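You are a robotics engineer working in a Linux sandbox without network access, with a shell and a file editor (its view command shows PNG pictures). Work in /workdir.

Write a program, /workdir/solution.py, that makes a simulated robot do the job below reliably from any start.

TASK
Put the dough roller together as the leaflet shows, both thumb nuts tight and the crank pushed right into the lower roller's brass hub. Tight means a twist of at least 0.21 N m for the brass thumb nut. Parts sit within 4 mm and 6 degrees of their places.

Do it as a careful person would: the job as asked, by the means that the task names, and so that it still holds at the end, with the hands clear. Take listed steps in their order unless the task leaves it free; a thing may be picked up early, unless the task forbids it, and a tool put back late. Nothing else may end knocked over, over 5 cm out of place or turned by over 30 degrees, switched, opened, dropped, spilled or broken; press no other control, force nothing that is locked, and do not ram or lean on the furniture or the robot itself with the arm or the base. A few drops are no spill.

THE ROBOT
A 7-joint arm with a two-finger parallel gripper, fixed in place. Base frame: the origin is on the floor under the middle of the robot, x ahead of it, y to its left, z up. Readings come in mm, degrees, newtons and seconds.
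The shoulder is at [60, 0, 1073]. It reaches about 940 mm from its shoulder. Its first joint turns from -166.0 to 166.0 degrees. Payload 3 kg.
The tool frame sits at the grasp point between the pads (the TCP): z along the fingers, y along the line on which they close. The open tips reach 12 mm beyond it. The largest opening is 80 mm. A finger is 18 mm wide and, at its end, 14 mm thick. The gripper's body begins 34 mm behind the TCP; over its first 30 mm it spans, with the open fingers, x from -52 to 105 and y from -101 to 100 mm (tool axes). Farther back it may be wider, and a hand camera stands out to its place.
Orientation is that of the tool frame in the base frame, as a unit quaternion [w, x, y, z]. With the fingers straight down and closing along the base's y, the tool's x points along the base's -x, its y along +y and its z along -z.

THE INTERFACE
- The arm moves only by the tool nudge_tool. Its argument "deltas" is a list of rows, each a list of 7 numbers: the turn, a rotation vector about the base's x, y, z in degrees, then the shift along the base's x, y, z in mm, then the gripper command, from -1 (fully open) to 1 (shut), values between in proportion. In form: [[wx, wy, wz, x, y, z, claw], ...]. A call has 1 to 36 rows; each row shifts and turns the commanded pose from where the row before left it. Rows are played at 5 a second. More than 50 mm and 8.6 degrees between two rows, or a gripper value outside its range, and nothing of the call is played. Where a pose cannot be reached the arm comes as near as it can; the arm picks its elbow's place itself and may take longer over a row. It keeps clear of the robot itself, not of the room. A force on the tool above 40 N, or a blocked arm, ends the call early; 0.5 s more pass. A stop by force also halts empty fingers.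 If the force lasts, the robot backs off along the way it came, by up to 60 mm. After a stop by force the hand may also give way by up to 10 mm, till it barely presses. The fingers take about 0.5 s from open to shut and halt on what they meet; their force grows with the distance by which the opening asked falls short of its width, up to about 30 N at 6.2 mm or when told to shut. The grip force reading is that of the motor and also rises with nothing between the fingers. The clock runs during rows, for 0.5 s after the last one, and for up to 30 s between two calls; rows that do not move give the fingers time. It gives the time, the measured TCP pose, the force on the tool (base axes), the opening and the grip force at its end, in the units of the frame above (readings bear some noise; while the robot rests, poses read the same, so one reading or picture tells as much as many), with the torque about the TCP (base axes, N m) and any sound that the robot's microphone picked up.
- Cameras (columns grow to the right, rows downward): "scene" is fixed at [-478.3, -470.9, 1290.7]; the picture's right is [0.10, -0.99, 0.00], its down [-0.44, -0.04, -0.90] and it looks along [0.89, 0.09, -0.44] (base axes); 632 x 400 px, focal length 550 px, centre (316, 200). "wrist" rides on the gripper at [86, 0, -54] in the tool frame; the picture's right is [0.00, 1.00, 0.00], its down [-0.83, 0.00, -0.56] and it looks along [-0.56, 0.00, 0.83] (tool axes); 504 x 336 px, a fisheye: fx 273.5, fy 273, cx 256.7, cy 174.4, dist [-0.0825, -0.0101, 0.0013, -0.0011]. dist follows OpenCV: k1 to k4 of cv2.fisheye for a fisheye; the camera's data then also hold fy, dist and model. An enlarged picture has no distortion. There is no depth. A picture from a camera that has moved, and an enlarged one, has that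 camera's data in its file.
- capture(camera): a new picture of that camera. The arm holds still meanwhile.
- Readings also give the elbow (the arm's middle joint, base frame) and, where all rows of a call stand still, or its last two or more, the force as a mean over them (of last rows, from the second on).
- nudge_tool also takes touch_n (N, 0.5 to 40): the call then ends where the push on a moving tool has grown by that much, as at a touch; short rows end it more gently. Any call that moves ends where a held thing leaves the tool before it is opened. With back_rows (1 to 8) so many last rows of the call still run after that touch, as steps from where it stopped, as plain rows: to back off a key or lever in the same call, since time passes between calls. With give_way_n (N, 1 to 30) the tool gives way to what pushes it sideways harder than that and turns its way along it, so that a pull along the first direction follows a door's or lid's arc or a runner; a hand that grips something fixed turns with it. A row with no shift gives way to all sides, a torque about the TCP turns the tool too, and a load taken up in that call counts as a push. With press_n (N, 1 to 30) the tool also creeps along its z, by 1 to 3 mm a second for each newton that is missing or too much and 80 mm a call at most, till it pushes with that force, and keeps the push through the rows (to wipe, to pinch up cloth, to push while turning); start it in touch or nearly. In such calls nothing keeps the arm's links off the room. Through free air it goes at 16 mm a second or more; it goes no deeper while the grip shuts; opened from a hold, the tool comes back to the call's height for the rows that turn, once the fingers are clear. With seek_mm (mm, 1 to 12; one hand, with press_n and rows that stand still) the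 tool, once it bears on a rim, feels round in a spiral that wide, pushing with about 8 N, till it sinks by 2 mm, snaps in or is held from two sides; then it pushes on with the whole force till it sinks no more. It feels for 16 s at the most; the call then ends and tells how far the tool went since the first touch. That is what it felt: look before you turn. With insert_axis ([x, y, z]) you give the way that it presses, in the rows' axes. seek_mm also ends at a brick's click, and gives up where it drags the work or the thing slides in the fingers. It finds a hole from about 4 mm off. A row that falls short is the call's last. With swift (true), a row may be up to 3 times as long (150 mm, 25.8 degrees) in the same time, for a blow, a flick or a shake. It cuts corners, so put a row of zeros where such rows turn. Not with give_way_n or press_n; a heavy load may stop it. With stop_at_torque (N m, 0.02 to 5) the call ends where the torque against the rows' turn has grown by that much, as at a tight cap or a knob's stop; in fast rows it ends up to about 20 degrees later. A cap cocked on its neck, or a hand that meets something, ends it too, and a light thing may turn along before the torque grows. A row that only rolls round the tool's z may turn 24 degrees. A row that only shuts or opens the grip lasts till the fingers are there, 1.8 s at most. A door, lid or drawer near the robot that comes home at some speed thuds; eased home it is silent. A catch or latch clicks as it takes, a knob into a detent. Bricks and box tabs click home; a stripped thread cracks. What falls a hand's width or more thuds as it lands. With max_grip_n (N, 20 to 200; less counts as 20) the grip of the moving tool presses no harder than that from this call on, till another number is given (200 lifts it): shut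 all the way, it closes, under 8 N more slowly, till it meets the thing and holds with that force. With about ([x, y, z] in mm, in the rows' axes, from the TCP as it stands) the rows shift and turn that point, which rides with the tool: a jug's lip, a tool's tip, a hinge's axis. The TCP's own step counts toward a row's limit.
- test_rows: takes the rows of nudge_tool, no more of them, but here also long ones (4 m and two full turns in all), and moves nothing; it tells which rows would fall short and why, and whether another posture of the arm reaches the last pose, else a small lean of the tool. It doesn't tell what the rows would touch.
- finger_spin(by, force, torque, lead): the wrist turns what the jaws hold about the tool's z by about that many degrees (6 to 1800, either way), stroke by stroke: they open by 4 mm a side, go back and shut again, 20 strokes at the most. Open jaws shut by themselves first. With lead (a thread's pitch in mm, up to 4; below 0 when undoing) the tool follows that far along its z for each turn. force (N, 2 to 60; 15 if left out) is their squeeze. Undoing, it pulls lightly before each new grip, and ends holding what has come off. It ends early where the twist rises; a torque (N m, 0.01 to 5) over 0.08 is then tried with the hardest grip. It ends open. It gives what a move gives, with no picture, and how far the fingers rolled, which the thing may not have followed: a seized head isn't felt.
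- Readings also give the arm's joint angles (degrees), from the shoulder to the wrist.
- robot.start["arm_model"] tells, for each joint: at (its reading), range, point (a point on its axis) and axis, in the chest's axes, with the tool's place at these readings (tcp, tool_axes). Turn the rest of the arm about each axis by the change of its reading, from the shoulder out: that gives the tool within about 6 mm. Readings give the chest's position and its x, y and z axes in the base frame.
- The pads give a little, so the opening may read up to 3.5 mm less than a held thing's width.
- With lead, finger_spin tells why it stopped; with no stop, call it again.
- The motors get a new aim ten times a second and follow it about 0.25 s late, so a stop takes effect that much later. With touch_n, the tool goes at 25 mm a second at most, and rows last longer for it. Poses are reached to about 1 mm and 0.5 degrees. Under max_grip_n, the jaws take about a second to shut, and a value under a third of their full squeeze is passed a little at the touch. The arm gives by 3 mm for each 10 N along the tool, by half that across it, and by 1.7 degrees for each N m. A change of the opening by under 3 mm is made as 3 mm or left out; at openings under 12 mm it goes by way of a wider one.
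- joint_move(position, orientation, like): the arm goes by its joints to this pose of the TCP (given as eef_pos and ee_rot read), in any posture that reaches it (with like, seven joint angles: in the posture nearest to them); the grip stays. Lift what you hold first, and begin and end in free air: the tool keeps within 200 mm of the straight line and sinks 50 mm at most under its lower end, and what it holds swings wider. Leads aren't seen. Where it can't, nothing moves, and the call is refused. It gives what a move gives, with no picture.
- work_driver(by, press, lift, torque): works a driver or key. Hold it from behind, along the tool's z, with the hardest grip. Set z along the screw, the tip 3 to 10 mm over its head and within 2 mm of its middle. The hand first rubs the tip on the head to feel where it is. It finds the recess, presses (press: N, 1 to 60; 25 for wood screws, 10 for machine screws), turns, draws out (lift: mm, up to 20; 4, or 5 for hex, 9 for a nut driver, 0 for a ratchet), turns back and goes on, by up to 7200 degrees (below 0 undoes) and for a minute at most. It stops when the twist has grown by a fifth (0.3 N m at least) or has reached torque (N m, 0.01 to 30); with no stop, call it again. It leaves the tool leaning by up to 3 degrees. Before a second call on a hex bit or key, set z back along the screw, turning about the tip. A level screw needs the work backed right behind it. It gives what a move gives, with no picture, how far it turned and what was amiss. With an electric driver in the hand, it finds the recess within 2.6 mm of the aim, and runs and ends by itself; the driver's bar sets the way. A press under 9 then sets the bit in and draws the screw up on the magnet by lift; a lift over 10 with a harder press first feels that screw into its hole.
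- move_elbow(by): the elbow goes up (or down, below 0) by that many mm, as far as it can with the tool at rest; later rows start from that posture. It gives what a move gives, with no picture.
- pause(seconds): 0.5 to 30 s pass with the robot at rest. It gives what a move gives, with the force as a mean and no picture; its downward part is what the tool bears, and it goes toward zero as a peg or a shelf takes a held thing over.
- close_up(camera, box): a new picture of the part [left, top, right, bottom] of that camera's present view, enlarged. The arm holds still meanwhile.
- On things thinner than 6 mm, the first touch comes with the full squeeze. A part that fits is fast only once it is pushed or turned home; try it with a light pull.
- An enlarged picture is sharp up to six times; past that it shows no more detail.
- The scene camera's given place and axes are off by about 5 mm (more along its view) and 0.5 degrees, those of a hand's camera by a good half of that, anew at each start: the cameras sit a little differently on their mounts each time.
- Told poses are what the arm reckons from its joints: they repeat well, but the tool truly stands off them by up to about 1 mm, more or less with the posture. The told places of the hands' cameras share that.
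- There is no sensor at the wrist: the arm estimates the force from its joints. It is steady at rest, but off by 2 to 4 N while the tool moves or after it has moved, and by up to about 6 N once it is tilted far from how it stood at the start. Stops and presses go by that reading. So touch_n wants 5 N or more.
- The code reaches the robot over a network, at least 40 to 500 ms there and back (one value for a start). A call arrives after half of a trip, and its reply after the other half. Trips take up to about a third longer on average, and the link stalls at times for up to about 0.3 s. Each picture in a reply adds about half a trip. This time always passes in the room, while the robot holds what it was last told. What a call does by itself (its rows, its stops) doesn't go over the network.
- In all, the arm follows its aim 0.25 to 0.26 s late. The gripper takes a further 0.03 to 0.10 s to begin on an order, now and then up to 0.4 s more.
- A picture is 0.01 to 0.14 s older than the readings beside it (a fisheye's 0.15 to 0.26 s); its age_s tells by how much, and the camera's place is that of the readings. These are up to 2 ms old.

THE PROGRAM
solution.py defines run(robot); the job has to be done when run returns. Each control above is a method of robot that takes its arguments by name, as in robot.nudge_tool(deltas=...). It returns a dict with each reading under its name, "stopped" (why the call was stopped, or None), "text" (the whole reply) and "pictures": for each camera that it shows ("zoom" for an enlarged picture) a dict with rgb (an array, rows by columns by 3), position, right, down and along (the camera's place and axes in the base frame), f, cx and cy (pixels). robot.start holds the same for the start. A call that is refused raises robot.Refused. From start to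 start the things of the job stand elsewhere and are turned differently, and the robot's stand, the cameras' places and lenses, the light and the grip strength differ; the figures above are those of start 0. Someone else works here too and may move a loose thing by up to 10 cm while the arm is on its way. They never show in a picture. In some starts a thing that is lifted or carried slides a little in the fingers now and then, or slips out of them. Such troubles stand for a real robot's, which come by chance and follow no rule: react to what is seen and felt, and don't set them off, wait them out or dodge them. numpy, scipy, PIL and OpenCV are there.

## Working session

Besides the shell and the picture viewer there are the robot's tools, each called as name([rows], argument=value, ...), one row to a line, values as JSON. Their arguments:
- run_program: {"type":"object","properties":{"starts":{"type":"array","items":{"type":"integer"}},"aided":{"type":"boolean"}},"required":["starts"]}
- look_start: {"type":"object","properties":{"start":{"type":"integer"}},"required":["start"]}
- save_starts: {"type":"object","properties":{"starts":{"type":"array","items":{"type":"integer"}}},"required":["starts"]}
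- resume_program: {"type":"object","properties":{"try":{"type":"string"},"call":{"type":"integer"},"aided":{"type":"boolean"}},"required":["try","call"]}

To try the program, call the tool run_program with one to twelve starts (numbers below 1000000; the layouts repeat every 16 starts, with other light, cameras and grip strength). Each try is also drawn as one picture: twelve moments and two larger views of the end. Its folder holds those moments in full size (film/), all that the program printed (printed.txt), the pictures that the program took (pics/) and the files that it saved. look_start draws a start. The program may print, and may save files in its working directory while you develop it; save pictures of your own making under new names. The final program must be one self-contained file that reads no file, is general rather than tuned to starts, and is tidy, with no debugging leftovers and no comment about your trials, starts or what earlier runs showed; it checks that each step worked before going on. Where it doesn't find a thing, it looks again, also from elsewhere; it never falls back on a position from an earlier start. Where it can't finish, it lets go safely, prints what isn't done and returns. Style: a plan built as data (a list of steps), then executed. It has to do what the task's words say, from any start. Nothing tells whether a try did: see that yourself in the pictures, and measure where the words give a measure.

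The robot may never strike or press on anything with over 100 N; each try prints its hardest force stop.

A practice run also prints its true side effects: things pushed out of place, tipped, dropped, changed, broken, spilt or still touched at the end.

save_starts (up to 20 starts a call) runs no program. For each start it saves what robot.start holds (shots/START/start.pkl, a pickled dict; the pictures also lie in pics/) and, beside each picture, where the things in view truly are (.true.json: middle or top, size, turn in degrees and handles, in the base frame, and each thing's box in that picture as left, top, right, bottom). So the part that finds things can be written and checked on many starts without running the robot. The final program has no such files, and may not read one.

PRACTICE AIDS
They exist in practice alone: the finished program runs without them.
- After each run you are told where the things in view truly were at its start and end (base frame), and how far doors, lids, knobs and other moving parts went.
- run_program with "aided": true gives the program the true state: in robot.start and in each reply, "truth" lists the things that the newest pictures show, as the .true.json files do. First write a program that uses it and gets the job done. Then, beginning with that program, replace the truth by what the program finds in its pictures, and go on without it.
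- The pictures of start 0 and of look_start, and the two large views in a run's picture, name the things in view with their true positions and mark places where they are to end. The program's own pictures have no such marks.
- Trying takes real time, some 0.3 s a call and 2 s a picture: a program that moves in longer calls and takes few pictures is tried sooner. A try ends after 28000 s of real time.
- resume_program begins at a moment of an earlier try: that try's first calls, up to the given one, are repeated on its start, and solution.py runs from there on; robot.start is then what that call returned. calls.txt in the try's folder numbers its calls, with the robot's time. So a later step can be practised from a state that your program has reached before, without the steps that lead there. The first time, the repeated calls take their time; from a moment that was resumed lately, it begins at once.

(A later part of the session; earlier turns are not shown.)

```bash
cd /workdir && sed -n 140,185p src/40_world.py; cat src/60_plan.py; sed -n 1,340p src/70_job.py
```

```text
)}


@dataclass(eq=False)
class Thing:
    kind: Kind
    pose: np.ndarray
    doubt: float = 3.0                   # how far off its pose may be
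    seat: np.ndarray = None              # its place in the frame's axes, once it sits there
    stray: bool = False                  # it lies on the frame, but not in a seat
    inspected: bool = False              # its pose was found in close views from several sides

    @property
    def shape(self):
        return self.kind.shape

    @property
    def middle(self):
        return carry(self.pose, self.shape.middle)


class Trouble(Exception):
    """Something did not go as planned; the step has to be tried again."""


MOST_LEAN = 57.0
SOCKET_ROLLS = (-34, -11, 11, 34)
VAGUE = 6.0                              # the doubt of a part whose edges don't fit well
TABLE_DEPTH = 333.0                      # roughly how far the table lies under the shoulder; the frame tells it exactly


@dataclass
class World:
    """What stands where, and the ways that the hand can take between it."""

    arm: Arm
    table: float                         # its height
    things: list
    ground: np.ndarray = None            # the table's outline

    CRUISE = 58.0                        # the hand travels above the height of the loose parts
    MARGIN = 12.0                        # and keeps this far from all else

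    def all(self, name):
        return [thing for thing in self.things if thing.kind.name == name]



# ---------------------------------------------------------------- the plan


@dataclass
class Step:
    text: str
    action: str                          # the method of Job that does it
    part: str = None
    seat: np.ndarray = None              # the part's place in the frame's axes
    hover: float = 0.0                   # the distance from the seat at which the part is still free
    drop: float = 0.0                    # the distance from the seat at which it may be let go
    spans: tuple = (2, 2, 8, 3, 3, 3)    # how far from the seat it is looked for, along and about the seat's axes
    way: tuple = (0, 0, 1)               # from the seat to where the part comes from
    firm: bool = False                   # it gets a second, harder push even where the first one felt the stop
    beyond: float = 2.5                  # how far past the seat the hand feels for the stop


LOWER_AXLE, UPPER_AXLE, NUT_SEAT, SOCKET_DEPTH = 89.3, 136.3, 166.5, 25.8
ROLLER_SPANS, PAD_SPANS, NUT_SPANS = (4, 2, 8, 0, 4, 2), (2, 3, 8, 27, 3, 3), (2, 2, 8, 3, 3, 0)
PLAN = [
    Step("find the frame and the leaflet", "find_frame"),
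    Step("measure the frame", "measure_frame"),
    Step("find the parts", "find_parts"),
    Step("choose the crank's side", "choose_side"),
    Step("make room for the crank", "make_room"),
    Step("flour pan onto the base", "put_in", "flour pan", shift(z=22), 142, 7),
    Step("look at the frame with the pan", "measure_frame"),
    Step("first lower bearing block", "put_in", "bearing block", shift(SLOT_X, 0, 50.5), 112, 48),
    Step("second lower bearing block", "put_in", "bearing block", shift(-SLOT_X, 0, 50.5), 112, 48),
    Step("drive roller", "put_in", "drive roller", shift(z=LOWER_AXLE), 100, 4, ROLLER_SPANS),
    Step("turn its socket within the hand's reach", "turn_socket"),
    Step("look at the frame with one roller", "measure_frame"),
    Step("first upper bearing block", "put_in", "bearing block", shift(SLOT_X, 0, 97.5), 65, 6),
    Step("second upper bearing block", "put_in", "bearing block", shift(-SLOT_X, 0, 97.5), 65, 6),
    Step("plain roller", "put_in", "plain roller", shift(z=UPPER_AXLE), 53, 3, ROLLER_SPANS),
    Step("look at the frame with both rollers", "measure_frame"),
    Step("first pressure pad", "put_in", "pressure pad", shift(SLOT_X, 0, 144.5), 19, 9, PAD_SPANS),
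    Step("second pressure pad", "put_in", "pressure pad", shift(-SLOT_X, 0, 144.5), 19, 9, PAD_SPANS),
    Step("bridge plate", "put_in", "bridge plate", shift(z=160.5), 28, 3),
    Step("look at the frame with the plate", "measure_frame"),
    Step("first thumb nut", "put_in", "thumb nut", shift(*STUDS[0], NUT_SEAT + 7.3), 15, 2, NUT_SPANS),
    Step("second thumb nut", "put_in", "thumb nut", shift(*STUDS[1], NUT_SEAT + 7.3), 15, 2, NUT_SPANS),
    Step("run both thumb nuts down", "run_down"),
    Step("tighten both thumb nuts", "tighten"),
    Step("look at the frame with the nuts", "measure_frame"),
    Step("crank into the brass hub", "put_crank", "crank", shift(HUB_END - SOCKET_DEPTH, 0, LOWER_AXLE),
         SOCKET_DEPTH + 7, 0, (8, 1, 1, 180, 1, 1), way=(1, 0, 0), firm=True, beyond=8),
]


# ---------------------------------------------------------------- carrying out the steps

FAIR, GOOD, CLEAR, SURE = 0.45, 0.6, 0.75, 0.9   # supports of a fit
TOUCH = 7.0
DITHER = ((0, 0), (0, 0), (1.2, 0), (-1.2, 0), (0, 1.2), (0, -1.2))
THREAD = 1.25                            # the studs' pitch
TIGHT = 0.21                             # N m
CORNER_LEVER = 0.015                     # N m for each N of grip, to slide the jaws over a nut's corners
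NUT_OPENING = 44.0
DRAW = 40.0                              # how far the frame may be drawn back


def best_of(fits):
    return max(fits, key=lambda one: one.support)


class Job:
    def __init__(self, robot):
        self.robot = robot
        self.arm = Arm(robot)
        self.world = World(self.arm, self.arm.shoulder[2] - TABLE_DEPTH, [])
        self.survey = None
        self.portraits = []              # pictures of the frame with no stray part on it
        self.held = None                 # the thing in the hand
        self.grasp = None                # and how it is held
        self.drawn = False               # the frame has been drawn back
        self.wary = False                # the present step has failed more than once

    # ------------------------------------------------------------ moving

    @property
    def load(self):
        return (self.held.shape, inverse(self.grasp.pose)) if self.held else None

    def move(self, *goals, **options):
        """Plays a move and tells whether it was stopped. The loss of a held part is trouble."""
        stopped = self.arm.go(*goals, **options)
        if self.held and ("left the tool" in (stopped or "") or self.arm.gap < 0.75 * self.grasp.width - 0.6):
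            lost, self.held = self.held, None
            raise Trouble(f"the {lost.kind.name} slipped out of the fingers")
        return bool(stopped)

    def go_round(self, goal):
        """Takes the lowest clear way to a goal; tells False if there is none."""
        way = self.world.route(goal, self.load)
        if way and self.move(*way, goal, goal, mm=25 if self.held else 45):
            raise Trouble("the arm was stopped on its way")
        return bool(way)

    def centre_elbow(self):
        """The arm lets its elbow drift aside as it works; this brings it back, high over the table."""
        arm = self.arm
        _, bearing, _, yaw, _, _ = arm.polar(arm.aim)
        x, y, _ = arm.shoulder + carry(turn(bearing * Z), 500 * X)
        if not self.go_round(shift(x, y, self.world.table + 350) @ downward(bearing + np.clip(yaw, -60, 150))):
            self.move(*self.world.leg(arm.aim, self.world.table + 350, 0), mm=15, touch_n=2 * TOUCH)
        arm.centre_elbow()

    def travel(self, goal):
        arm = self.arm
        if self.held and apart(arm.aim, goal)[0] > 60 and self.move(*self.world.low_way(goal, self.load), mm=25):
            raise Trouble("the arm was stopped on its way")
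        for attempt in range(3):
            if attempt == 2 or arm.swivel > (100 if self.held else 30) and apart(arm.aim, goal)[0] > 60:
                self.centre_elbow()
            if self.go_round(goal) and max(apart(arm.pose, goal)) < 2:
                return
        raise Trouble("the arm does not get to a pose")

    def set_jaws(self, width):
        """Opens or shuts the empty jaws, first rising till they have room for it."""
        arm = self.arm
        if abs(arm.gap - width) > 2:
            for _ in range(10):
                if min(self.world.hand_room(arm.aim, gap) for gap in np.linspace(arm.gap, width, 4)[1:]) > 5:
                    break
                self.move(shift(z=20) @ arm.aim, mm=15)
        arm.open_to(width)

    def view_of(self, points, yaw, pitch, distance, but=None, swing=180):
        self.travel(self.world.viewpoint(points, yaw, pitch, distance, but, swing))
        return self.arm.look(points)

    def bearing(self, place):
        return heading(place - self.arm.shoulder)

    # ------------------------------------------------------------ finding

    def wide_views(self, stations):
        """Pictures of the table from above. A station is (bearing, radius); the far ones look back."""
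        views = []
        self.set_jaws(OPEN)
        for bearing, radius in stations:
            far = radius > 600
            target = carry(turn(bearing * Z), radius * X) + (*self.arm.shoulder[:2], self.world.table)
            tool = aimed(target, bearing + 180 * far, 30 if far else 22, 410)
            if self.world.spare(tool) > 2:
                self.travel(tool)
                views.append(self.arm.look())
        return views

    def look_round(self, bearing, offset=0):
        near, far = ([(bearing + side + offset, radius - 4 * offset) for side in sides]
                     for radius, sides in ((480, (-48, -16, 14, 42)), (700, (33, 11, -11, -33))))
        stations = near[::-1] + far[::-1] if self.bearing(self.arm.pose[:3, 3]) > bearing else near + far
        return self.wide_views(stations)

    def match(self, thing, views, spans, step, enough):
        """Fits a thing near its pose. A small one is also tried in its other rests till its support is enough."""
        kind, others, small = thing.kind, self.world.near(thing.middle, thing), thing.kind.small
        shape = kind.seen(thing.pose) if small or step < 2 else kind.shape
        fits = [locate(shape, thing.pose, views, (*spans, 0.2, 0.2, 90 if small else 8), others, step=step)]
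        for rest in kind.rests:
            if small and not thing.stray and best_of(fits).support < enough:
                pose = shift(*(thing.middle - carry(rest, kind.shape.middle))[:2], self.world.table) @ rest
                fits.append(locate(kind.seen(pose), pose, views, (18, 18, 0.6, 0.2, 0.2, 180), others, step=2))
        return best_of(fits)

    def refine(self, thing, height=0.6):
        """Fits a thing's edges to the survey's pictures; gives the support."""
        views = sorted(self.survey.views,
                       key=lambda view: np.linalg.norm(view.project(thing.middle) - view.middle + (0, 45)))
        found = self.match(thing, views[:4], (12, 12, height), 2 if thing.kind.small else 3, CLEAR)
        thing.pose = found.pose
        return found.support

    def detect(self, kind, height=0.6):
        """Finds one more thing of a kind in the survey's pictures, or None."""
        rests = (SAME, shift(z=20)) if kind.small else kind.rests
        guesses = sorted(chain(*(self.survey.guesses(kind, rest) for rest in rests)), key=lambda pair: -pair[0])
        best, most = None, 0.25
        for _, pose in guesses[:3]:
            thing = Thing(kind, pose, {"leaflet": 8.0, "cradle": 4.0}.get(kind.name, 2.5))
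            if "roller" in kind.name and any(np.linalg.norm(cradle.middle - thing.middle) < 60
                                             for cradle in self.world.all("cradle")):
                thing.pose = shift(z=CRADLE_LIFT) @ pose
            support = self.refine(thing, height) if most < 0.5 else 0
            if support > most and not self.world.clashes(thing):
                best, most = thing, support
        if best:
            best.doubt = VAGUE if kind.grasps and most < FAIR else best.doubt
            self.survey.blank(best)
        return best

    def find_frame(self, step):
        arm, world = self.arm, self.world
        scene = self.robot.start["pictures"]["scene"]
        eye, along = np.array(scene["position"]), np.array(scene["along"])
        first = self.bearing(eye + along * (world.table - eye[2]) / along[2])
        world.things, views = [], []
        for side in (0, 40, -40, 80, -80, 120, -120):
            views += self.wide_views([(np.clip(first + side, -150, 150), 580)])
            guesses = Survey(views, world.table, arm.shoulder).guesses(KINDS["frame"], SAME)
            if guesses and guesses[0][0] > 0.5:
                break
        bearing = self.bearing(guesses[0][1][:3, 3]) if guesses else first
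        self.survey = Survey(views + self.look_round(bearing), world.table, arm.shoulder)
        for name, height in (("frame", 15), ("leaflet", 0.6)):
            thing = self.detect(KINDS[name], height)
            if thing is None:
                raise Trouble(f"the {name} is not to be seen")
            world.things.append(thing)
            world.table = self.survey.table = world.frame.pose[2, 3]

    def measure_frame(self, step=None):
        """Close views from all round give the frame's pose and the table's height.

        While the frame is bare they also give the camera's true place. Those taken for a step are kept.
        """
        world, frame = self.world, self.world.frame
        bearing, built = self.bearing(frame.middle), [(thing.shape, thing.pose) for thing in world.built]
        tops = [box((-20, 20), (-45, 45), (120, STUD_TOP)) + side * SLOT_X * X for side in BOTH]
        wishes = ((FRAME.corners, -70, 5, 300), (FRAME.corners, 0, 15, 330), (tops[0], 0, 0, 150),
                  (FRAME.corners, 70, 5, 300), (tops[1], 90, 10, 155), (FRAME.corners, 160, 25, 300))
        self.set_jaws(OPEN)
        views = [self.view_of(carry(frame.pose, points), bearing + side, pitch, distance, frame)
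                 for points, side, pitch, distance in wishes if not built or distance > 200]
        found = locate(FRAME, frame.pose, views, (14, 14, 2 if built else 14, 0, 0, 3), built, step=2.5, tries=1)
        for _ in range(2):
            found = fit(FRAME, found.pose, views, (5, 5, 3, 0.05, 0.05, 3), (5, 4, 3, 2, 1.2, 0.8, 0.6), built,
                        mend_slack=None if built else (3, 3, 4, 0.4, 0.4, 0.4))
        if found.support < GOOD:
            raise Trouble("the frame does not show clearly")
        world.move_frame(found.pose)
        frame.doubt = 0.3
        if step:
            self.portraits = views
        if not built:
            leaflet, = world.all("leaflet")
            world.table = self.survey.table = leaflet.pose[2, 3] = found.pose[2, 3]
            leaflet.doubt = 3.0
            self.refine(leaflet)

    def find_parts(self, step=None):
        world = self.world
        world.ground = self.survey.ground
        for kind in KINDS.values():
            while len(world.all(kind.name)) < kind.count and (thing := self.detect(kind)):
                world.things.append(thing)

    def look_again(self, offset):
        """New pictures of the table and of the frame. All that lies loose has to be found anew."""
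        world, frame = self.world, self.world.frame
        self.survey = Survey(self.look_round(self.bearing(frame.middle), offset), world.table, self.arm.shoulder)
        world.things = [thing for thing in world.things if thing.seat is not None or thing.kind.name in FIXTURES]
        before = frame.pose
        if self.refine(frame) < FAIR:
            for _, pose in self.survey.guesses(frame.kind, SAME)[:1]:
                world.move_frame(min((pose @ twin for twin in HALF_TURNS), key=lambda one: apart(one, before)[1]))
                self.refine(frame)
        world.move_frame(frame.pose)
        self.measure_frame()
        for thing in world.things:
            self.survey.blank(thing)

    def fallen(self, kind):
        """The likeliest poses on or by the frame at which a kind's colours show that its portraits don't have."""
        world, frame, views, poses = self.world, self.world.frame.pose, [], []
        marks = carry(frame, FRAME.corners)
        for portrait in self.portraits:
            self.travel(portrait.tool)
            views.append(self.arm.look(marks))
        survey = Survey(views, world.table, self.arm.shoulder)
        survey.ground = carry(frame, outline(125, 90, 30, 0))[:, :2]
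        survey.keep_changes(self.portraits, marks)
        for thing in world.built:
            if thing.kind.small:
                survey.blank(thing)
        guesses = chain(*(survey.guesses(kind, shift(z=z) @ kind.rests[0]) for z in range(0, 190, 8)))
        for _, pose in sorted(guesses, key=lambda pair: -pair[0]):
            if -14 < world.room([(kind.shape, pose)]) < 14 and all(apart(pose, other)[0] > 25 for other in poses):
                poses.append(pose)
        return poses[:3]

    def choose_side(self, step):
        """Makes +x the crank's end: the right one as seen from the frame's lettering."""
        world, frame = self.world, self.world.frame
        if carry(inverse(frame.pose), self.arm.shoulder)[1] > 0:
            frame.pose = frame.pose @ HALF_TURNS[1]
        face = carry(frame.pose, dots((-95, 95), (-75, -75), (7, 13), (381, 1, 7)))
        view = self.view_of(face[::50], heading(frame.pose[:3, 1]), 0, 250, frame, 40)
        line = cv2.remap(view.image, view.project(face).reshape(381, 7, 2).astype(np.float32), None, cv2.INTER_LINEAR)
        line = np.log(line.mean((1, 2)) + 0.01)[None]
        grain = abs(cv2.GaussianBlur(line, (0, 0), 1.5) - cv2.GaussianBlur(line, (0, 0), 8))[0]
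        lettered = np.median(grain[110:270]) > 2.5 * np.median(np.r_[grain[:90], grain[-90:]])
        if not lettered:
            frame.pose = frame.pose @ HALF_TURNS[1]

    # ------------------------------------------------------------ taking and putting down

    def inspect(self, thing):
        """Finds the pose of a part that may lie aslant or on something, in close views from three sides.

        Tells whether it is there; if not, it is forgotten.
        """
        world, kind, middle = self.world, thing.kind, thing.middle
        points = np.vstack([carry(thing.pose, kind.shape.corners) + way for way in box((-20, 20), (-20, 20), (0, 20))])
        views, fits, rise = [], [], 0 if thing.stray else 12
        for side in (-70, 40, 150):
            with suppress(Trouble):
                views.append(self.view_of(points, self.bearing(middle) + side, 0, 130 + 1.5 * kind.shape.radius, thing))
        for rest in kind.rests if kind.small else [None]:
            if rest is None:
                pose, step = shift(z=rise) @ thing.pose, 4
                spans, pivot = (16, 16, 20, 25 * ("roller" not in kind.name), 25, 10), pose @ shift(*kind.shape.middle)
            else:
                x, y, z = middle - carry(rest, kind.shape.middle)
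                pose, step = shift(x, y, z if thing.stray else world.table + rise) @ rest, 3
                spans, pivot = (15, 15, 15, 48, 48, 180) if thing.stray else (18, 18, 12, 26, 26, 180), None
            fits.append(locate(kind.seen(pose), pose, views, spans, world.near(middle, thing), pivot, step, tries=6))
        thing.pose, thing.doubt, thing.inspected = best_of(fits).pose, 1.0, True
        if best_of(fits).support < (GOOD if kind.small else FAIR) or world.clashes(thing):
            world.things.remove(thing)
        return thing in world.things

    def sight(self, thing):
        """Measures a loose thing in a close view; tells whether it lay about where it was thought to."""
        view = self.arm.look(carry(thing.pose, thing.shape.corners), 14)
        found = self.match(thing, [view], (9, 9, 0.6), 1, SURE)
        if found.support < (FAIR if thing.inspected else CLEAR if thing.kind.small else GOOD):
            if thing.inspected or found.support < FAIR and not self.wary:
                thing.stray = False
                raise Trouble(f"the {thing.kind.name} is not where it was")
            thing.doubt = VAGUE
            return False
        pose = min((found.pose @ spin for spin in thing.kind.spins), key=lambda one: apart(one, thing.pose)[1])
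        distance, angle = apart(pose, thing.pose)
        thing.pose, thing.doubt = pose, 1.0
        return distance < 6 and angle < 12

    def take(self, thing, grasp, opening):
        """Picks a thing up; tells False if a closer look calls for another plan."""
        arm, world = self.arm, self.world
        self.set_jaws(opening)
        self.travel(world.above(thing.pose @ grasp.pose))
        if not self.sight(thing) or not world.taking(thing, grasp):
            return False
        tool = thing.pose @ grasp.pose
        arm.settle(world.above(tool))
        over = arm.aim
        self.move(shift(z=tool[2, 3] - arm.pose[2, 3]) @ over, touch_n=TOUCH, mm=5)
        if arm.pose[2, 3] - tool[2, 3] > 2.5:
            self.move(over, mm=20)
            raise Trouble(f"the fingers met something on their way to the {thing.kind.name}")
        arm.open_to(0)
        if abs(arm.gap - grasp.width) > min(3.0, 0.5 * grasp.width):
            arm.open_to(opening)
            self.move(over, mm=20)
            raise Trouble(f"the fingers did not close on the {thing.kind.name} as they should")
        world.things.remove(thing)
        self.held, self.grasp, thing.stray, thing.inspected = thing, grasp, False, False
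        self.move(shift(z=12) @ arm.aim, mm=6)
        self.move(over, mm=20)
        return True

    def check_grasp(self, beside=(), others=()):
        """Measures how the held part sits in the fingers, in a view that also holds the points beside it."""
        part, arm = self.held, self.arm
        view = arm.look(np.vstack([carry(arm.pose @ inverse(self.grasp.pose), part.shape.corners), *beside]), 8)
        found = locate(part.shape, view.tool @ inverse(self.grasp.pose), [view], part.kind.play, others, view.tool)
        if found.support < FAIR:
            raise Trouble(f"the {part.kind.name} does not sit in the fingers as it did")
        self.grasp = replace(self.grasp, pose=inverse(found.pose) @ view.tool)
        return view

    def let_go(self, slack, rise):
        part, self.held = self.held, None
        part.pose = self.arm.pose @ inverse(self.grasp.pose)
        self.world.things.append(part)
        self.arm.open_to(self.grasp.width + slack)
        jaws = self.arm.pose[:3, 1]
        self.move(shift(*(rise * unit(Z - jaws[2] * jaws))) @ self.arm.aim, mm=15)

    def set_down(self, pose):
        part, tool = self.held, pose @ self.grasp.pose
        over = self.world.above(tool)
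        self.travel(shift(z=25) @ over)
        if self.move(shift(z=25) @ tool, mm=20):
```

```bash
cd /workdir && sed -n 341,700p src/70_job.py; cat src/80_run.py
```

```text
            raise Trouble("the arm was stopped on its way")
        self.move(shift(z=-8) @ tool, touch_n=TOUCH, mm=3)
        self.let_go(12, over[2, 3] - self.arm.pose[2, 3])
        part.pose, part.doubt = pose, 3.0

    def put_down(self):
        """Sets the held part down on a free spot of the table, or else where it was taken from."""
        pose = self.world.spot(self.held, self.grasp)
        try:
            self.set_down(self.held.pose if pose is None else pose)
        except Trouble:
            if not self.held:
                raise
            self.set_down(self.held.pose)

    def fetch(self, step):
        """Takes a part for a step, first standing it up or moving it or its neighbours if need be."""
        world = self.world
        for _ in range(14):
            parts = world.loose(step.part)
            if not parts:
                raise Trouble(f"no {step.part} is to be seen")
            direct = parts[0].doubt < VAGUE and world.choose(step)
            choice = direct or parts[0].doubt < VAGUE and world.choose_aside(step)
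            if not choice:
                parts = [part for part in parts if not part.inspected]
                if not parts:
                    break
                if not self.inspect(parts[0]):
                    self.find_parts()
            elif self.take(*choice):
                if direct:
                    return
                self.put_down()
        raise Trouble(f"the hand can't get at the {step.part}")

    # ------------------------------------------------------------ fitting

    def line_up(self, step):
        """Brings the held part before its seat and measures both; gives the frame's pose and the placing."""
        world, part, looked = self.world, self.held, None
        frame, seat = world.frame, step.seat
        for _ in range(4):
            placing = looked is not None and world.placing(replace(step, seat=seat), self.grasp, twins=[SAME])
            placing = placing or world.placing(step, self.grasp)
            if placing is None:
                raise Trouble(f"the {part.kind.name} can't be fitted the way it is held")
            _, seat, short = placing
            hover = frame.pose @ shift(*(step.hover * np.array(step.way))) @ seat @ self.grasp.pose
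            if looked is not None and max(apart(hover, self.arm.pose)) < 8:
                return looked, seat, short
            self.travel(hover)
            fitted = [(thing.shape, thing.pose) for thing in world.built]
            at_post = 50 < abs(seat[0, 3]) < 95
            top = carry(frame.pose, box((-15, 15), (-40, 40), (125, STUD_TOP)) + seat[0, 3] * X)
            view = self.check_grasp([top] * int(at_post), fitted + [(FRAME, frame.pose)])
            found = fit(FRAME, frame.pose, [view], (1, 1, 0.3, 0.05, 0.05, 0.3), (2, 1.2, 0.8, 0.5),
                        fitted + [(part.shape, view.tool @ inverse(self.grasp.pose))], frame.pose @ seat)
            if found.count > 80 and found.support < 0.3:
                raise Trouble("the frame is not where it was")
            looked = found.pose if at_post and found.count > 80 and found.support > GOOD else frame.pose
        raise Trouble(f"the {part.kind.name} keeps sliding in the fingers")

    def insert(self, step):
        """Moves the held part into its seat, trying a little to each side if it catches."""
        arm = self.arm
        for offset in DITHER:
            frame, seat, short = self.line_up(step)
            way = frame[:3, :3] @ step.way
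            sides = [frame[:3, k] for k in range(3) if not step.way[k]]
            tool = shift(*(offset @ np.array(sides))) @ frame @ seat @ self.grasp.pose
            arm.settle(shift(*(step.hover * way)) @ tool, axes=sides)
            before, left = arm.aim, way @ (arm.pose - tool)[:3, 3] - short
            for force in (TOUCH, TOUCH + 4):
                self.move(shift(*(-(left + (0 if short else step.beyond)) * way)) @ arm.aim, touch_n=force, mm=4)
                left = way @ (arm.pose - tool)[:3, 3] - short
                if left < 0.8 and not step.firm:
                    break
            if left < 2.5:
                return seat
            self.move(before, mm=10)
        raise Trouble(f"the {step.part} does not go into its seat")

    def check_seat(self, step, part, seat):
        """Looks for a part about its seat, from more sides if need be; tells whether it sits there.

        If it shows there but is off its seat, it stays known as a stray; if it doesn't show, it is forgotten.
        """
        world, views, turning = self.world, [], step.spans[3] > 90
        pivot = part.pose if turning else part.pose @ shift(*part.shape.middle)
        corners = part.shape.solids[0] if turning else part.shape.corners
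        points = thinned(part.shape.wire, 12 if turning else 60)
        points = np.vstack([carry(part.pose @ turn(roll * X), points) for roll in (ROUND if turning else (0,))])
        yaw = heading(-world.frame.pose[:3, 0]) if turning else attitude(self.arm.pose)[0]
        least = GOOD if part.kind.small else FAIR
        for side, enough in zip((70, -70, 0) if turning else (0, 70, -70), (CLEAR, CLEAR, least)):
            swing = 180 if not side else 40 if turning else 100
            views.append(self.view_of(points, yaw + side, 0, 120 + 1.3 * part.shape.radius, part, swing))
            found = locate(part.shape, part.pose, views, step.spans, world.near(part.middle, part), pivot)
            off = inverse(world.frame.pose @ seat) @ found.pose
            roll = turn(turning * heading(off[1:3, 1]) * X)
            if found.support > enough and np.linalg.norm(carry(off - roll, corners), axis=1).max() < 3.8:
                part.seat, part.pose, part.doubt, part.stray = seat @ roll, world.frame.pose @ seat @ roll, 0.3, False
                return True
        part.pose, part.doubt, part.stray = found.pose, 0.5, True
        if found.support < least:
            world.things.remove(part)
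        return False

    def press_down(self, step, part, seat):
        """Presses on the high side of a part that has caught in its slot; tells whether it then sits in its seat."""
        world, frame = self.world, self.world.frame.pose
        high = -np.sign((inverse(frame) @ part.pose)[1, 2])
        places = box((0,), (5 * high, 0), (part.shape.corners[:, 2].max() + TIP,))
        for push in sorted(grasps(0, places, ACROSS), key=lambda one: one.cost):
            if placing := world.placing(step, push, twins=[SAME]):
                over = shift(z=step.hover) @ frame @ step.seat @ push.pose
                self.set_jaws(0)
                self.travel(over)
                self.arm.settle(over)
                self.move(shift(z=placing[2] - step.hover - 1) @ self.arm.aim, touch_n=2 * TOUCH, mm=4)
                self.move(over, mm=15)
                world.things = [thing for thing in world.things if thing is not part] + [part]
                part.pose = frame @ seat
                return self.check_seat(step, part, seat)
        return False

    def put_in(self, step):
        self.fetch(step)
        part = self.held
        seat = self.insert(step)
        self.let_go(7, 25)
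        part.pose, part.doubt = self.world.frame.pose @ seat, 0.3
        if not (self.check_seat(step, part, seat) or part.shape in (BLOCK, PAD) and self.press_down(step, part, seat)):
            raise Trouble(f"the {step.part} does not sit in its place")

    # ------------------------------------------------------------ the thumb nuts

    def measure_nut(self, nut, sides):
        """Looks at a nut on its stud from these sides; gives the tool pose that grips it and its height."""
        world, views = self.world, []
        for side in sides:
            yaw = self.bearing(nut.middle) + side
            self.travel(shift(*nut.pose[:3, 3] + 58 * Z) @ downward(yaw))
            views.append(self.arm.look(carry(nut.pose, NUT.corners), 8))
        found = locate(NUT, nut.pose, views, (5, 5, 6, 0.5, 0.5, 0))
        if found.support < GOOD:
            raise Trouble("a thumb nut does not show on its stud")
        nut.pose = found.pose
        nut.seat = inverse(world.frame.pose) @ found.pose
        return shift(*carry(nut.pose, 15.5 * Z)) @ downward(yaw), nut.seat[2, 3] - NUT_SEAT

    @contextmanager
    def at_nut(self, tool):
        """Lowers the open jaws round a nut, and takes them off it afterwards."""
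        arm = self.arm
        arm.settle(shift(z=14) @ tool)
        self.move(shift(z=-14) @ arm.aim, touch_n=TOUCH, mm=5)
        try:
            yield
        finally:
            arm.open_to(NUT_OPENING)
            self.move(shift(z=25) @ arm.aim, mm=15)

    def run_down(self, step):
        """Runs both nuts down to just over the plate: one nut tightened alone would tip it."""
        self.set_jaws(NUT_OPENING)
        for nut in self.world.all("thumb nut"):
            for _ in range(10):
                tool, height = self.measure_nut(nut, (70, 0))
                if height < 1.8:
                    break
                with self.at_nut(tool):
                    degrees = min(360 * (height - 1.2) / THREAD, 900)
                    self.arm.note(self.robot.finger_spin(by=float(degrees), force=15, torque=0.4, lead=THREAD))
            else:
                raise Trouble("a thumb nut does not run down its stud")

    def wring(self, nut):
        """One stroke with the hardest grip; gives the twist that the nut withstands, or 0 if it follows.

        The wrist's torque reading is too coarse for this. But the nut has flats, and the jaws ride over
        its corners, which shows in their gap, only against a twist that grows with their grip.
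        """
        arm, gaps = self.arm, []
        tool, height = self.measure_nut(nut, (10, 90))
        with self.at_nut(tool):
            arm.open_to(0)
            while len(gaps) < 24 and not self.move(stepped(arm.aim, -5 * Z, 0)):
                gaps.append(arm.gap)
                wide = np.array(gaps) > (min(gaps) + max(gaps)) / 2
                if np.ptp(gaps) > 0.65 and (wide[1:] > wide[:-1]).sum() > 1 and height < 2.5:
                    return CORNER_LEVER * arm.reply["grip_force"]
        return 0.0

    def tighten(self, step):
        """Turns the nuts by turns till both withstand the twist that is asked for."""
        self.set_jaws(NUT_OPENING)
        for _ in range(12):
            twists = [self.wring(nut) for nut in self.world.all("thumb nut")]
            if min(twists) > TIGHT:
                return
        raise Trouble("the thumb nuts do not get tight")

    # ------------------------------------------------------------ the crank

    def draw_frame(self, step):
        """Clears the table behind the frame and draws it back by its upright, if that can be done."""
        arm, world, frame = self.arm, self.world, self.world.frame
        goal = frame.pose @ shift(-DRAW)

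        def in_way(margin):
            return [thing for thing in world.things
                    if thing is not frame and world.room([(FRAME, goal)], [thing], -FAR) < margin]

        for _ in range(8):
            choice = world.way_aside(thing for thing in in_way(15) if thing.kind.grasps)
            if choice and self.take(*choice):
                self.put_down()
        tips, stroke = frame.pose @ shift(-60, 0, 34), shift(*((-DRAW - 8) * frame.pose[:3, 0]))
        tools = [tips @ turn(slant * Y) @ downward(yaw) @ shift(z=-TIP) for slant in (18, 26, 34) for yaw in ALONG]
        tools = [tool for tool in tools if world.room([(HAND, shift(*(-8 * frame.pose[:3, 0])) @ tool)]) > 3
                 and min(world.spare(tool), world.spare(shift(z=140) @ tool)) > 4]
        if tools and not in_way(0):
            self.set_jaws(24)
            self.travel(tools[0])
            self.drawn, before = True, arm.pose
            self.move(stroke @ arm.aim, touch_n=28, mm=4)
            frame.pose = frame.pose @ shift(min(0, 8 - apart(before, arm.pose)[0]))
            self.move(shift(*(12 * frame.pose[:3, 0])) @ arm.aim, mm=6)
            self.measure_frame(step)

    def make_room(self, step):
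        """Draws the frame back if the crank's end is short of room; failing that, the other end gets the crank."""
        world = self.world
        if not self.drawn and world.crank_choices() < min(2, world.crank_choices(DRAW)):
            self.draw_frame(step)
        if not world.crank_choices():
            print("There is no room for the crank on the side that the leaflet shows; it goes to the other one.")
            world.frame.pose = world.frame.pose @ HALF_TURNS[1]

    def find_socket(self):
        """The pose of the mouth of the hub's square socket, in the frame's axes."""
        world = self.world
        frame, (roller,) = world.frame.pose, world.all("drive roller")
        mouth = frame @ shift(HUB_END, 0, LOWER_AXLE)
        points = carry(mouth, box((-20, 0), (-12, 12), (-12, 12)))
        self.set_jaws(OPEN)
        views = [self.view_of(points, heading(-frame[:3, 0]) + side, -20, 165, roller, 40) for side in (-20, 20)]
        others = world.near(mouth[:3, 3], roller)
        found = best_of(fit(SOCKET, mouth @ turn(roll * X), views, (2, 1, 1, 10, 0.3, 0.3), others=others)
                        for roll in range(-45, 45, 15))
        if found.support < GOOD:
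            raise Trouble("the hub's socket does not show clearly")
        return inverse(frame) @ found.pose

    def turn_socket(self, step):
        """Rolls the drive roller with the finger tips if the crank could not be put in as the socket stands."""
        arm, world = self.arm, self.world
        if world.crank_choices() == len(SOCKET_ROLLS):
            return
        for _ in range(5):
            roll = turn_vector(self.find_socket())[0]
            angle = next((angle for angle in (0, -22.5, 22.5, -45) if world.crank_fits(roll + angle)), 0)
            if not angle:
                return
            top = world.frame.pose @ shift(z=LOWER_AXLE + BARREL + TIP + 8)
            tool = max((top @ downward(yaw, 10) for yaw in ALONG), key=world.spare)
            stroke = -BARREL * np.radians(angle) * world.frame.pose[:3, 1]
            self.set_jaws(0)
            self.travel(shift(*(40 * Z - stroke / 2)) @ tool)
            self.move(shift(z=-35) @ arm.aim, mm=15)
            self.move(shift(z=-18) @ arm.aim, touch_n=TOUCH, mm=3)
            self.move(shift(*stroke) @ arm.aim, press_n=TOUCH, mm=2)
            self.move(shift(z=45) @ arm.aim, mm=15)
        raise Trouble("the drive roller does not stay turned")

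    def press_crank(self, step, crank):
        """Pushes a crank that hangs in the hub, but not right in, with the shut finger tips."""
        world, frame = self.world, self.world.frame.pose
        out = (inverse(frame) @ crank.pose)[0, 3] - step.seat[0, 3]
        before = frame @ shift(out + step.seat[0, 3] + 59, 0, LOWER_AXLE - 2)
        stroke = shift(*((-out - 24) * frame[:3, 0]))
        tools = [before @ turn(slant * Y) @ downward(yaw) @ shift(z=-TIP) for slant in (18, 32, 46) for yaw in ROUND]
        tools = [tool for tool in tools if world.spare(tool) > 4 and world.room([(HAND, stroke @ tool)]) > 2]
        if not tools:
            raise Trouble("the hand has no room to push the crank")
        self.set_jaws(0)
        self.travel(tools[0])
        self.move(stroke @ self.arm.aim, touch_n=14, mm=3)
        self.move(tools[0], mm=10)
        if not self.check_seat(step, crank, step.seat):
            raise Trouble("the crank does not go right in")

    def put_crank(self, step):
        for crank in self.world.loose(step.part):
            if crank.stray and apart(crank.pose, self.world.frame.pose @ step.seat)[0] < SOCKET_DEPTH:
                return self.press_crank(step, crank)
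        self.put_in(replace(step, seat=self.find_socket() @ shift(-SOCKET_DEPTH)))

    # ------------------------------------------------------------ the run of a step

    def recover(self, step, offset):
        """Frees the hand and looks anew; tells whether the step's part has turned up in its seat."""
        world = self.world
        if self.held:
            self.put_down()
        if step is PLAN[0] or any(thing.stray for thing in world.things) and not offset:
            return False
        self.look_again(offset)
        kind, seated = KINDS.get(step.part), False
        poses = self.fallen(kind) if kind else []
        if not poses:
            self.find_parts()
        if kind and len(world.all(kind.name)) < kind.count:
            part = Thing(kind, world.frame.pose @ step.seat)
            world.things.append(part)
            seated = self.check_seat(step, part, step.seat)
            for pose in poses:
                if part not in world.things:
                    part = Thing(kind, pose, stray=True)
                    world.things.append(part)
                    self.inspect(part)
            if part in world.things:
                self.survey.blank(part)
            self.find_parts()
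        return seated

    def carry_out(self, step):
        """Does a step, trying again after trouble; tells whether it is done."""
        for attempt in range(8):
            self.wary = attempt > 1
            try:
                if not (attempt and self.recover(step, (-12, 0, 12)[attempt % 3])):
                    getattr(self, step.action)(step)
                return True
            except (Trouble, self.robot.Refused) as trouble:
                print(f"{step.text}: {trouble}")
        return False

    def withdraw(self):
        """Sets down what is still held and takes the hand away."""
        arm = self.arm
        try:
            if self.held:
                self.put_down()
        except (Trouble, self.robot.Refused) as trouble:
            print(trouble)
        if self.held:
            arm.go(shift(z=self.world.table + TIP - arm.pose[2, 3]) @ arm.aim, touch_n=TOUCH, mm=5)
            self.let_go(12, 25)
        arm.go(*self.world.leg(arm.aim, self.world.table + 320, 80))


def run(robot):
    job = Job(robot)
    for number, step in enumerate(PLAN):
        if not job.carry_out(step):
            job.withdraw()
            print("Not done:", "; ".join(later.text for later in PLAN[number:]))
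            return
    job.withdraw()
    print("The dough roller is put together.")
```

```bash
cd /workdir && cat build.sh; for f in dev/trace.py dev/drop.py dev/short.py dev/short2.py dev/rep.py dev/resume.py; do echo "=== $f"; cat $f; done; cat /tmp/t128c.py
```

```text
#!/bin/bash
# usage: build.sh [experiment files]
cd /workdir; cat src/*.py "$@" > solution.py; python -c "import ast;ast.parse(open('/workdir/solution.py').read())"; wc -l solution.py
=== dev/trace.py


# ======== development tracing ========
import sys, time, pickle, json, traceback
np.set_printoptions(precision=1, suppress=True, linewidth=220)
_log = open('log.txt', 'w', buffering=1); _t0 = time.time(); _n = [0]; _job = [None]
def log(*a): print('%4.0f' % (time.time() - _t0), *a, file=_log)
def six(pose): return np.r_[pose[:3, 3], turn_vector(pose)]
_names = {id(s): k.name for k in KINDS.values() for s in (k.shape, *k.lying)}
def draw(view, items, name, others=()):
    im = np.ascontiguousarray(view.rgb[..., ::-1])
    for k, (shape, pose) in enumerate(items):
        pts, _ = view.edges(shape, pose, others, 500)
        for u in view.project(carry(pose, pts)):
            cv2.circle(im, tuple((u * 8).round().astype(int)), 5, ((255, 0, 0), (255, 0, 255))[k % 2], -1, cv2.LINE_AA, 3)
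    _n[0] += 1
    cv2.imwrite('o%03d_%s.jpg' % (_n[0], name.replace(' ', '_')), im); return _n[0]
_locate, _fit, _depth = locate, fit, [0]
def locate(shape, pose, views, spans, others=(), pivot=None, step=1.0, tries=3):
    _depth[0] += 1; f = _locate(shape, pose, views, spans, others, pivot, step, tries); _depth[0] -= 1
    who = sys._getframe(1).f_code.co_name; who = sys._getframe(2).f_code.co_name if who == 'match' else who; name = _names.get(id(shape), 'socket'); pv = shift(*carry(pose, shape.middle)) if pivot is None else pivot
    n = draw(views[0], [(shape, f.pose)], who + '_' + name, others) if who != 'refine' else 0
    if who != 'refine' or f.support < 0.6 and spans[5] < 180: log('   ', who, name, 'o%d' % n, 'sup %.2f n %d' % (f.support, f.count), 'd', six(inverse(pv) @ f.pose @ inverse(pose) @ pv), *(('at', carry(f.pose, shape.middle), round(heading(f.pose[:3, 0])), 'up', f.pose[2, :3].round()) if who in ('refine', 'sight', 'inspect') else ()))
    if who != 'refine': pickle.dump((name, pose, spans, [(_names[id(s)], p) for s, p in others], pivot, f.pose, views[0].mend, [v.told for v in views], _job[0].arm.gap), open('o%03d.pkl' % n, 'wb'))
    return f
def fit(shape, pose, views, slack, reaches=(3, 2, 1.2, 0.7, 0.5), others=(), pivot=None, mend_slack=None):
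    f = _fit(shape, pose, views, slack, reaches, others, pivot, mend_slack)
    if not _depth[0]:
        pv = pose if pivot is None else pivot
        log('    fit', _names.get(id(shape), 'socket'), 'sup %.2f n %d' % (f.support, f.count), 'd', six(inverse(pv) @ f.pose @ inverse(pose) @ pv), *(('at', six(f.pose), 'mend', six(views[0].mend)) if mend_slack else ()))
    return f
class Spy:
    def __init__(s, robot): s._r = robot; s.start = robot.start; s.Refused = robot.Refused; s.calls = 0
    def __getattr__(s, name):
        def call(**kw):
            r = getattr(s._r, name)(**kw); s.calls += 1
            s.__dict__.setdefault('gaps', []).append(r.get('finger_gap', 99))
            heard = [l for l in r['text'].split('\n') if 'heard' in l]
            if name == 'finger_spin': log('    spin #%d' % s.calls, kw, 'rolled', r['fingers rolled'], r['stopped'], r['wrist_torque'], *heard)
            elif name == 'joint_move': log('    joint_move #%d' % s.calls, np.round(kw['like']), '->', r['joint angles'], r['stopped'])
            elif r.get('stopped') or heard: log('    stop #%d' % s.calls, (r.get('stopped') or '')[-70:], *heard, r.get('eef_pos'), 'F', r.get('ft_force'), 'gap', r.get('finger_gap'))
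            return r
        return call
def _wrap(name, before=None, after=None):
    old = getattr(Job, name)
    def new(self, *a, **k):
        if before: before(self, *a)
        try: r = old(self, *a, **k)
        except Trouble as e:
            if not getattr(e, 'seen', 0): log('  TROUBLE #%d' % self.robot.calls, name, e); e.seen = 1
            raise
        if after: after(self, r, *a)
        return r
    setattr(Job, name, new)
def _dump(job, step):
    log('STEP #%d' % job.robot.calls, step.text, 't', job.arm.reply['time_s'], 'J', np.round(job.arm.reply['joint angles']).astype(int))
    pickle.dump(dict(mend=job.arm.mend, table=job.world.table, ground=job.world.ground, claw=job.arm.claw, step=step.text, things=[(t.kind.name, t.pose, t.doubt, t.seat) for t in job.world.things]), open('state%d.pkl' % job.robot.calls, 'wb'))
_wrap('carry_out', _dump)
_wrap('take', lambda j, t, g, o: log('  take', t.kind.name, t.middle, 'cost', g.cost, 'open', o, 'lean', round(lean(t.pose @ g.pose))), lambda j, r, *a: log('  took', r, 'gap', j.arm.gap))
_wrap('insert', None, lambda j, r, step: log('  inserted', six(inverse(j.world.frame.pose @ r) @ j.arm.pose @ inverse(j.grasp.pose)), 'F', j.arm.reply['ft_force']))
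_wrap('choose_side', None, lambda j, r, s: log('  side yaw', heading(j.world.frame.pose[:3, 0])))
for _name in ('put_in', 'put_down', 'look_again', 'find_frame', 'measure_frame', 'tighten', 'put_crank', 'turn_socket'):
    if hasattr(Job, _name): _wrap(_name, (lambda n: lambda j, *a: n in ('put_down', 'look_again') and log('  ' + n))(_name))
_wrap('find_socket', None, lambda j, r: log('  socket', six(r)))
_wrap('measure_nut', None, lambda j, r, n, *a: log('  nut height %.1f' % r[1], n.seat[:2, 3]))
_wrap('wring', lambda j, n: j.robot.__dict__.update(gaps=[]), lambda j, r, n: log('  wrung #%d' % j.robot.calls, '%.2f' % r, *[g for g in j.robot.gaps if g < 35]))
_wrap('inspect', lambda j, t: log('  inspect #%d' % j.robot.calls, t.kind.name, t.middle), lambda j, r, t: log('  inspected', t in j.world.things, six(t.pose)))
_wrap('detect', None, lambda j, r, k, *a: log('  detect', k.name, None if r is None else (r.middle, 'up', r.pose[2, :3].round(1), r.doubt)))
_init = Job.__init__
def _new_init(self, robot):
    _init(self, robot); _job[0] = self
Job.__init__ = _new_init
_run = run
def run(robot):
    try: _run(Spy(robot))
    except Exception: log(traceback.format_exc()); raise
    log('END')
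=== dev/drop.py

# ======== forced drops (development only) ========
import os, random
_rng = random.Random(int(os.getcwd().split('start')[-1]) if 'start' in os.getcwd() else 0)
_drop = dict(left=4, count=None, truth={})
_play, _take0 = Arm.play, Job.take
def _take(self, thing, grasp, opening):
    _drop['count'] = _rng.choice([_rng.randint(2, 6), _rng.randint(6, 26)]) if _drop['left'] and _rng.random() < 0.27 else None
    return _take0(self, thing, grasp, opening)
Job.take = _take
def _play2(self, rows, **options):
    job = _job[0]
    if job.held and _drop['count'] is not None and not options:
        if _drop['count'] < len(rows):
            k = _drop['count']; _drop['count'] = None; _drop['left'] -= 1
            rows = [list(r) for r in rows[:k + 6]] + self.still(max(0, k + 7 - len(rows)))
            for r in rows[k:k + 2]: r[6] = float(1 - 2 * (job.grasp.width + 14) / OPEN)
            at = self.aim[:3, 3] + np.sum([r[3:6] for r in rows[:k + 1]], axis=0)
            log('  FORCED DROP', job.held.kind.name, 'row', k, 'at', at, 'in frame', carry(inverse(job.world.frame.pose), at))
            _drop['kind'] = job.held.kind.name
            _play(self, rows); _play(self, self.still(3)); return self.reply['stopped']
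        _drop['count'] -= len(rows)
    return _play(self, rows, **options)
Arm.play = _play2
_look0 = Arm.look
def _look(self, *a, **k):
    return _look0(self, *a, **k)
_get0 = Spy.__getattr__
def _get(s, name):
    call = _get0(s, name)
    def call2(**kw):
        r = call(**kw)
        for t in r.get('truth') or []: _drop['truth'][t['name'], tuple(np.round(t['centre'], -0))] = t
        return r
    return call2
Spy.__getattr__ = _get
def _after(job, r, *a):
    for (name, _), t in _drop['truth'].items():
        if _drop.get('kind', '?') in name: log('  TRUTH', name, t['centre'], t.get('size'), t.get('yaw'))
    pickle.dump(dict(mend=job.arm.mend, table=job.world.table, ground=job.world.ground, claw=job.arm.claw, step='', things=[(t.kind.name, t.pose, t.doubt, t.seat) for t in job.world.things]), open('state%d.pkl' % job.robot.calls, 'wb'))
    log('  surveyed #%d' % job.robot.calls)
_wrap('look_again', lambda j, *a: _drop['truth'].clear(), _after)
=== dev/short.py
PLAN[:] = [s for s in PLAN if s.action not in ('tighten', 'run_down')]
def _no(self, step): pass
Job.put_crank = _no
=== dev/short2.py
PLAN[:] = [s for s in PLAN if s.action not in ('tighten', 'run_down')]
=== dev/rep.py
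"""replay helpers: load(run, n) -> dict with view, pose, spans, others, pivot"""
import glob, json, pickle, os, sys, numpy as np
from PIL import Image
exec(''.join(open(f).read() for f in sorted(glob.glob('/workdir/src/*.py'))))
np.set_printoptions(precision=1, suppress=True, linewidth=220)
def pics(run):
    out = []
    for f in sorted(glob.glob('/workdir/runs/%s/pics/*.json' % run), key=lambda s: int(os.path.basename(s).split('_')[0])):
        if 'true' in f: continue
        d = json.load(open(f)); d['file'] = f[:-5] + '.png'; out.append(d)
    return out
def mkview(d, mend, gap=80):
    d = dict(d); d['rgb'] = np.array(Image.open(d['file']).convert('RGB'))
    v = View(d, mend); v.covers = [(fingers_shape(round(gap)), v.tool)]; v.file = d['file']; return v
_c = {}
def load(run, n):
    name, pose, spans, others, pivot, found, mend, tolds, gap = pickle.load(open('/workdir/runs/%s/o%03d.pkl' % (run, n), 'rb'))
    if run not in _c: _c[run] = pics(run)
    views = []
    for t in tolds:
        ds = [d for d in _c[run] if np.linalg.norm(np.array(d['position']) - t[:3, 3]) < 0.01 and np.linalg.norm(np.array(d['along']) - t[:3, 2]) < 0.002]
        views.append(mkview(ds[0], mend, gap))
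    shape = KINDS[name].shape if name in KINDS else SOCKET
    return dict(name=name, shape=shape, pose=pose, spans=spans, others=[(KINDS[k].shape, p) for k, p in others], pivot=pivot, found=found, views=views)
def overlay(view, items, others=()):
    im = np.ascontiguousarray(view.rgb[..., ::-1])
    for k, (shape, pose) in enumerate(items):
        pts, _ = view.edges(shape, pose, others, 500)
        for u in view.project(carry(pose, pts)):
            cv2.circle(im, tuple((u * 8).round().astype(int)), 5, ((255, 0, 0), (255, 0, 255))[k % 2], -1, cv2.LINE_AA, 3)
    return im
def six(pose): return np.r_[pose[:3, 3], turn_vector(pose)]
class Fake:
    def __init__(s,n): s.start=pickle.load(open(f'/workdir/shots/{n}/start.pkl','rb'))
def state(run, call):
    st=pickle.load(open(f'/workdir/runs/{run}/state{call}.pkl','rb'))
    return World(Arm(Fake(int(run.split('start')[1]) % 16)),st['table'],[Thing(KINDS[n],p,d,se) for n,p,d,se in st['things']],st['ground'])
=== dev/resume.py
def resumed(robot, run, call):
    """A Job with the state that a dev run saved at the start of a step."""
    st = pickle.load(open(f'/workdir/runs/{run}/state{call}.pkl', 'rb'))
    shot = pickle.load(open(f'/workdir/shots/{int(run.split("start")[1]) % 16}/start.pkl', 'rb'))
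    now = robot.start
    if 'wrist' not in now.get('pictures', {}): now['pictures'] = dict(shot['pictures'], wrist=robot.capture(camera='wrist')['pictures']['wrist'])
    spy = Spy(robot); job = Job(spy); m = now['arm_model']
    job.arm.home_pose = shift(*(np.array(m['tcp']) + now['chest position'])); job.arm.home_pose[:3, :3] = np.array(m['tool_axes']).T
    log('model at', m['at'], 'now', now['joint angles'], 'fk miss', apart(job.arm.links(np.array(now['joint angles']))[2], job.arm.pose))
    job.arm.mend[:] = st['mend']; job.arm.claw = 1 - 2 * job.arm.gap / OPEN
    job.world.table, job.world.ground = st['table'], st['ground']
    job.world.things = [Thing(KINDS[n], p, d, s) for n, p, d, s in st['things']]
    return job
import sys,time; sys.path.insert(0,'/workdir/dev')
from rep import *
run='043_start128'
d=load(run,32); w=state(run,272); w.move_frame(d['found'])
views=d['views']; kind=KINDS['pressure pad']; middle=np.array([431+5,-449-6,902+4.])
try: P=pickle.load(open('/tmp/P.pkl','rb'))
except: 
    P=[locate(PAD,shift(*(middle-carry(rest,kind.shape.middle)))@rest,views[1:],(15,15,15,48,48,180),w.near(middle),None,3,tries=6).pose for rest in kind.rests[1:]]; pickle.dump(P,open('/tmp/P.pkl','wb'))
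w.things=[t for t in w.things if not(t.kind is kind and t.middle[1]>-100)]
for pose in P:
    th=Thing(kind,pose,1.0,stray=True,inspected=True); others=list(w.things); w.things.append(th)
    for g in kind.ways_aside:
        tool=th.pose@g.pose
        if lean(tool)<=57:
            lifts=[min(w.hand_room(shift(z=z)@tool,g.width+10,others),w.room([(PAD,shift(z=z)@th.pose)],others)+2) for z in range(10,170,15)]
            print('%.1f w %.1f lean %d room %.1f %.1f own %.1f lift %.1f spare %.0f'%(g.cost,g.width,lean(tool),w.hand_room(tool,g.width+16,others,-FAR),w.hand_room(tool,g.width+10,others,-FAR),w.hand_room(tool,g.width+10,[th]),min(lifts),w.spare(tool)),w.taking(th,g))
    w.things.remove(th); print()
```

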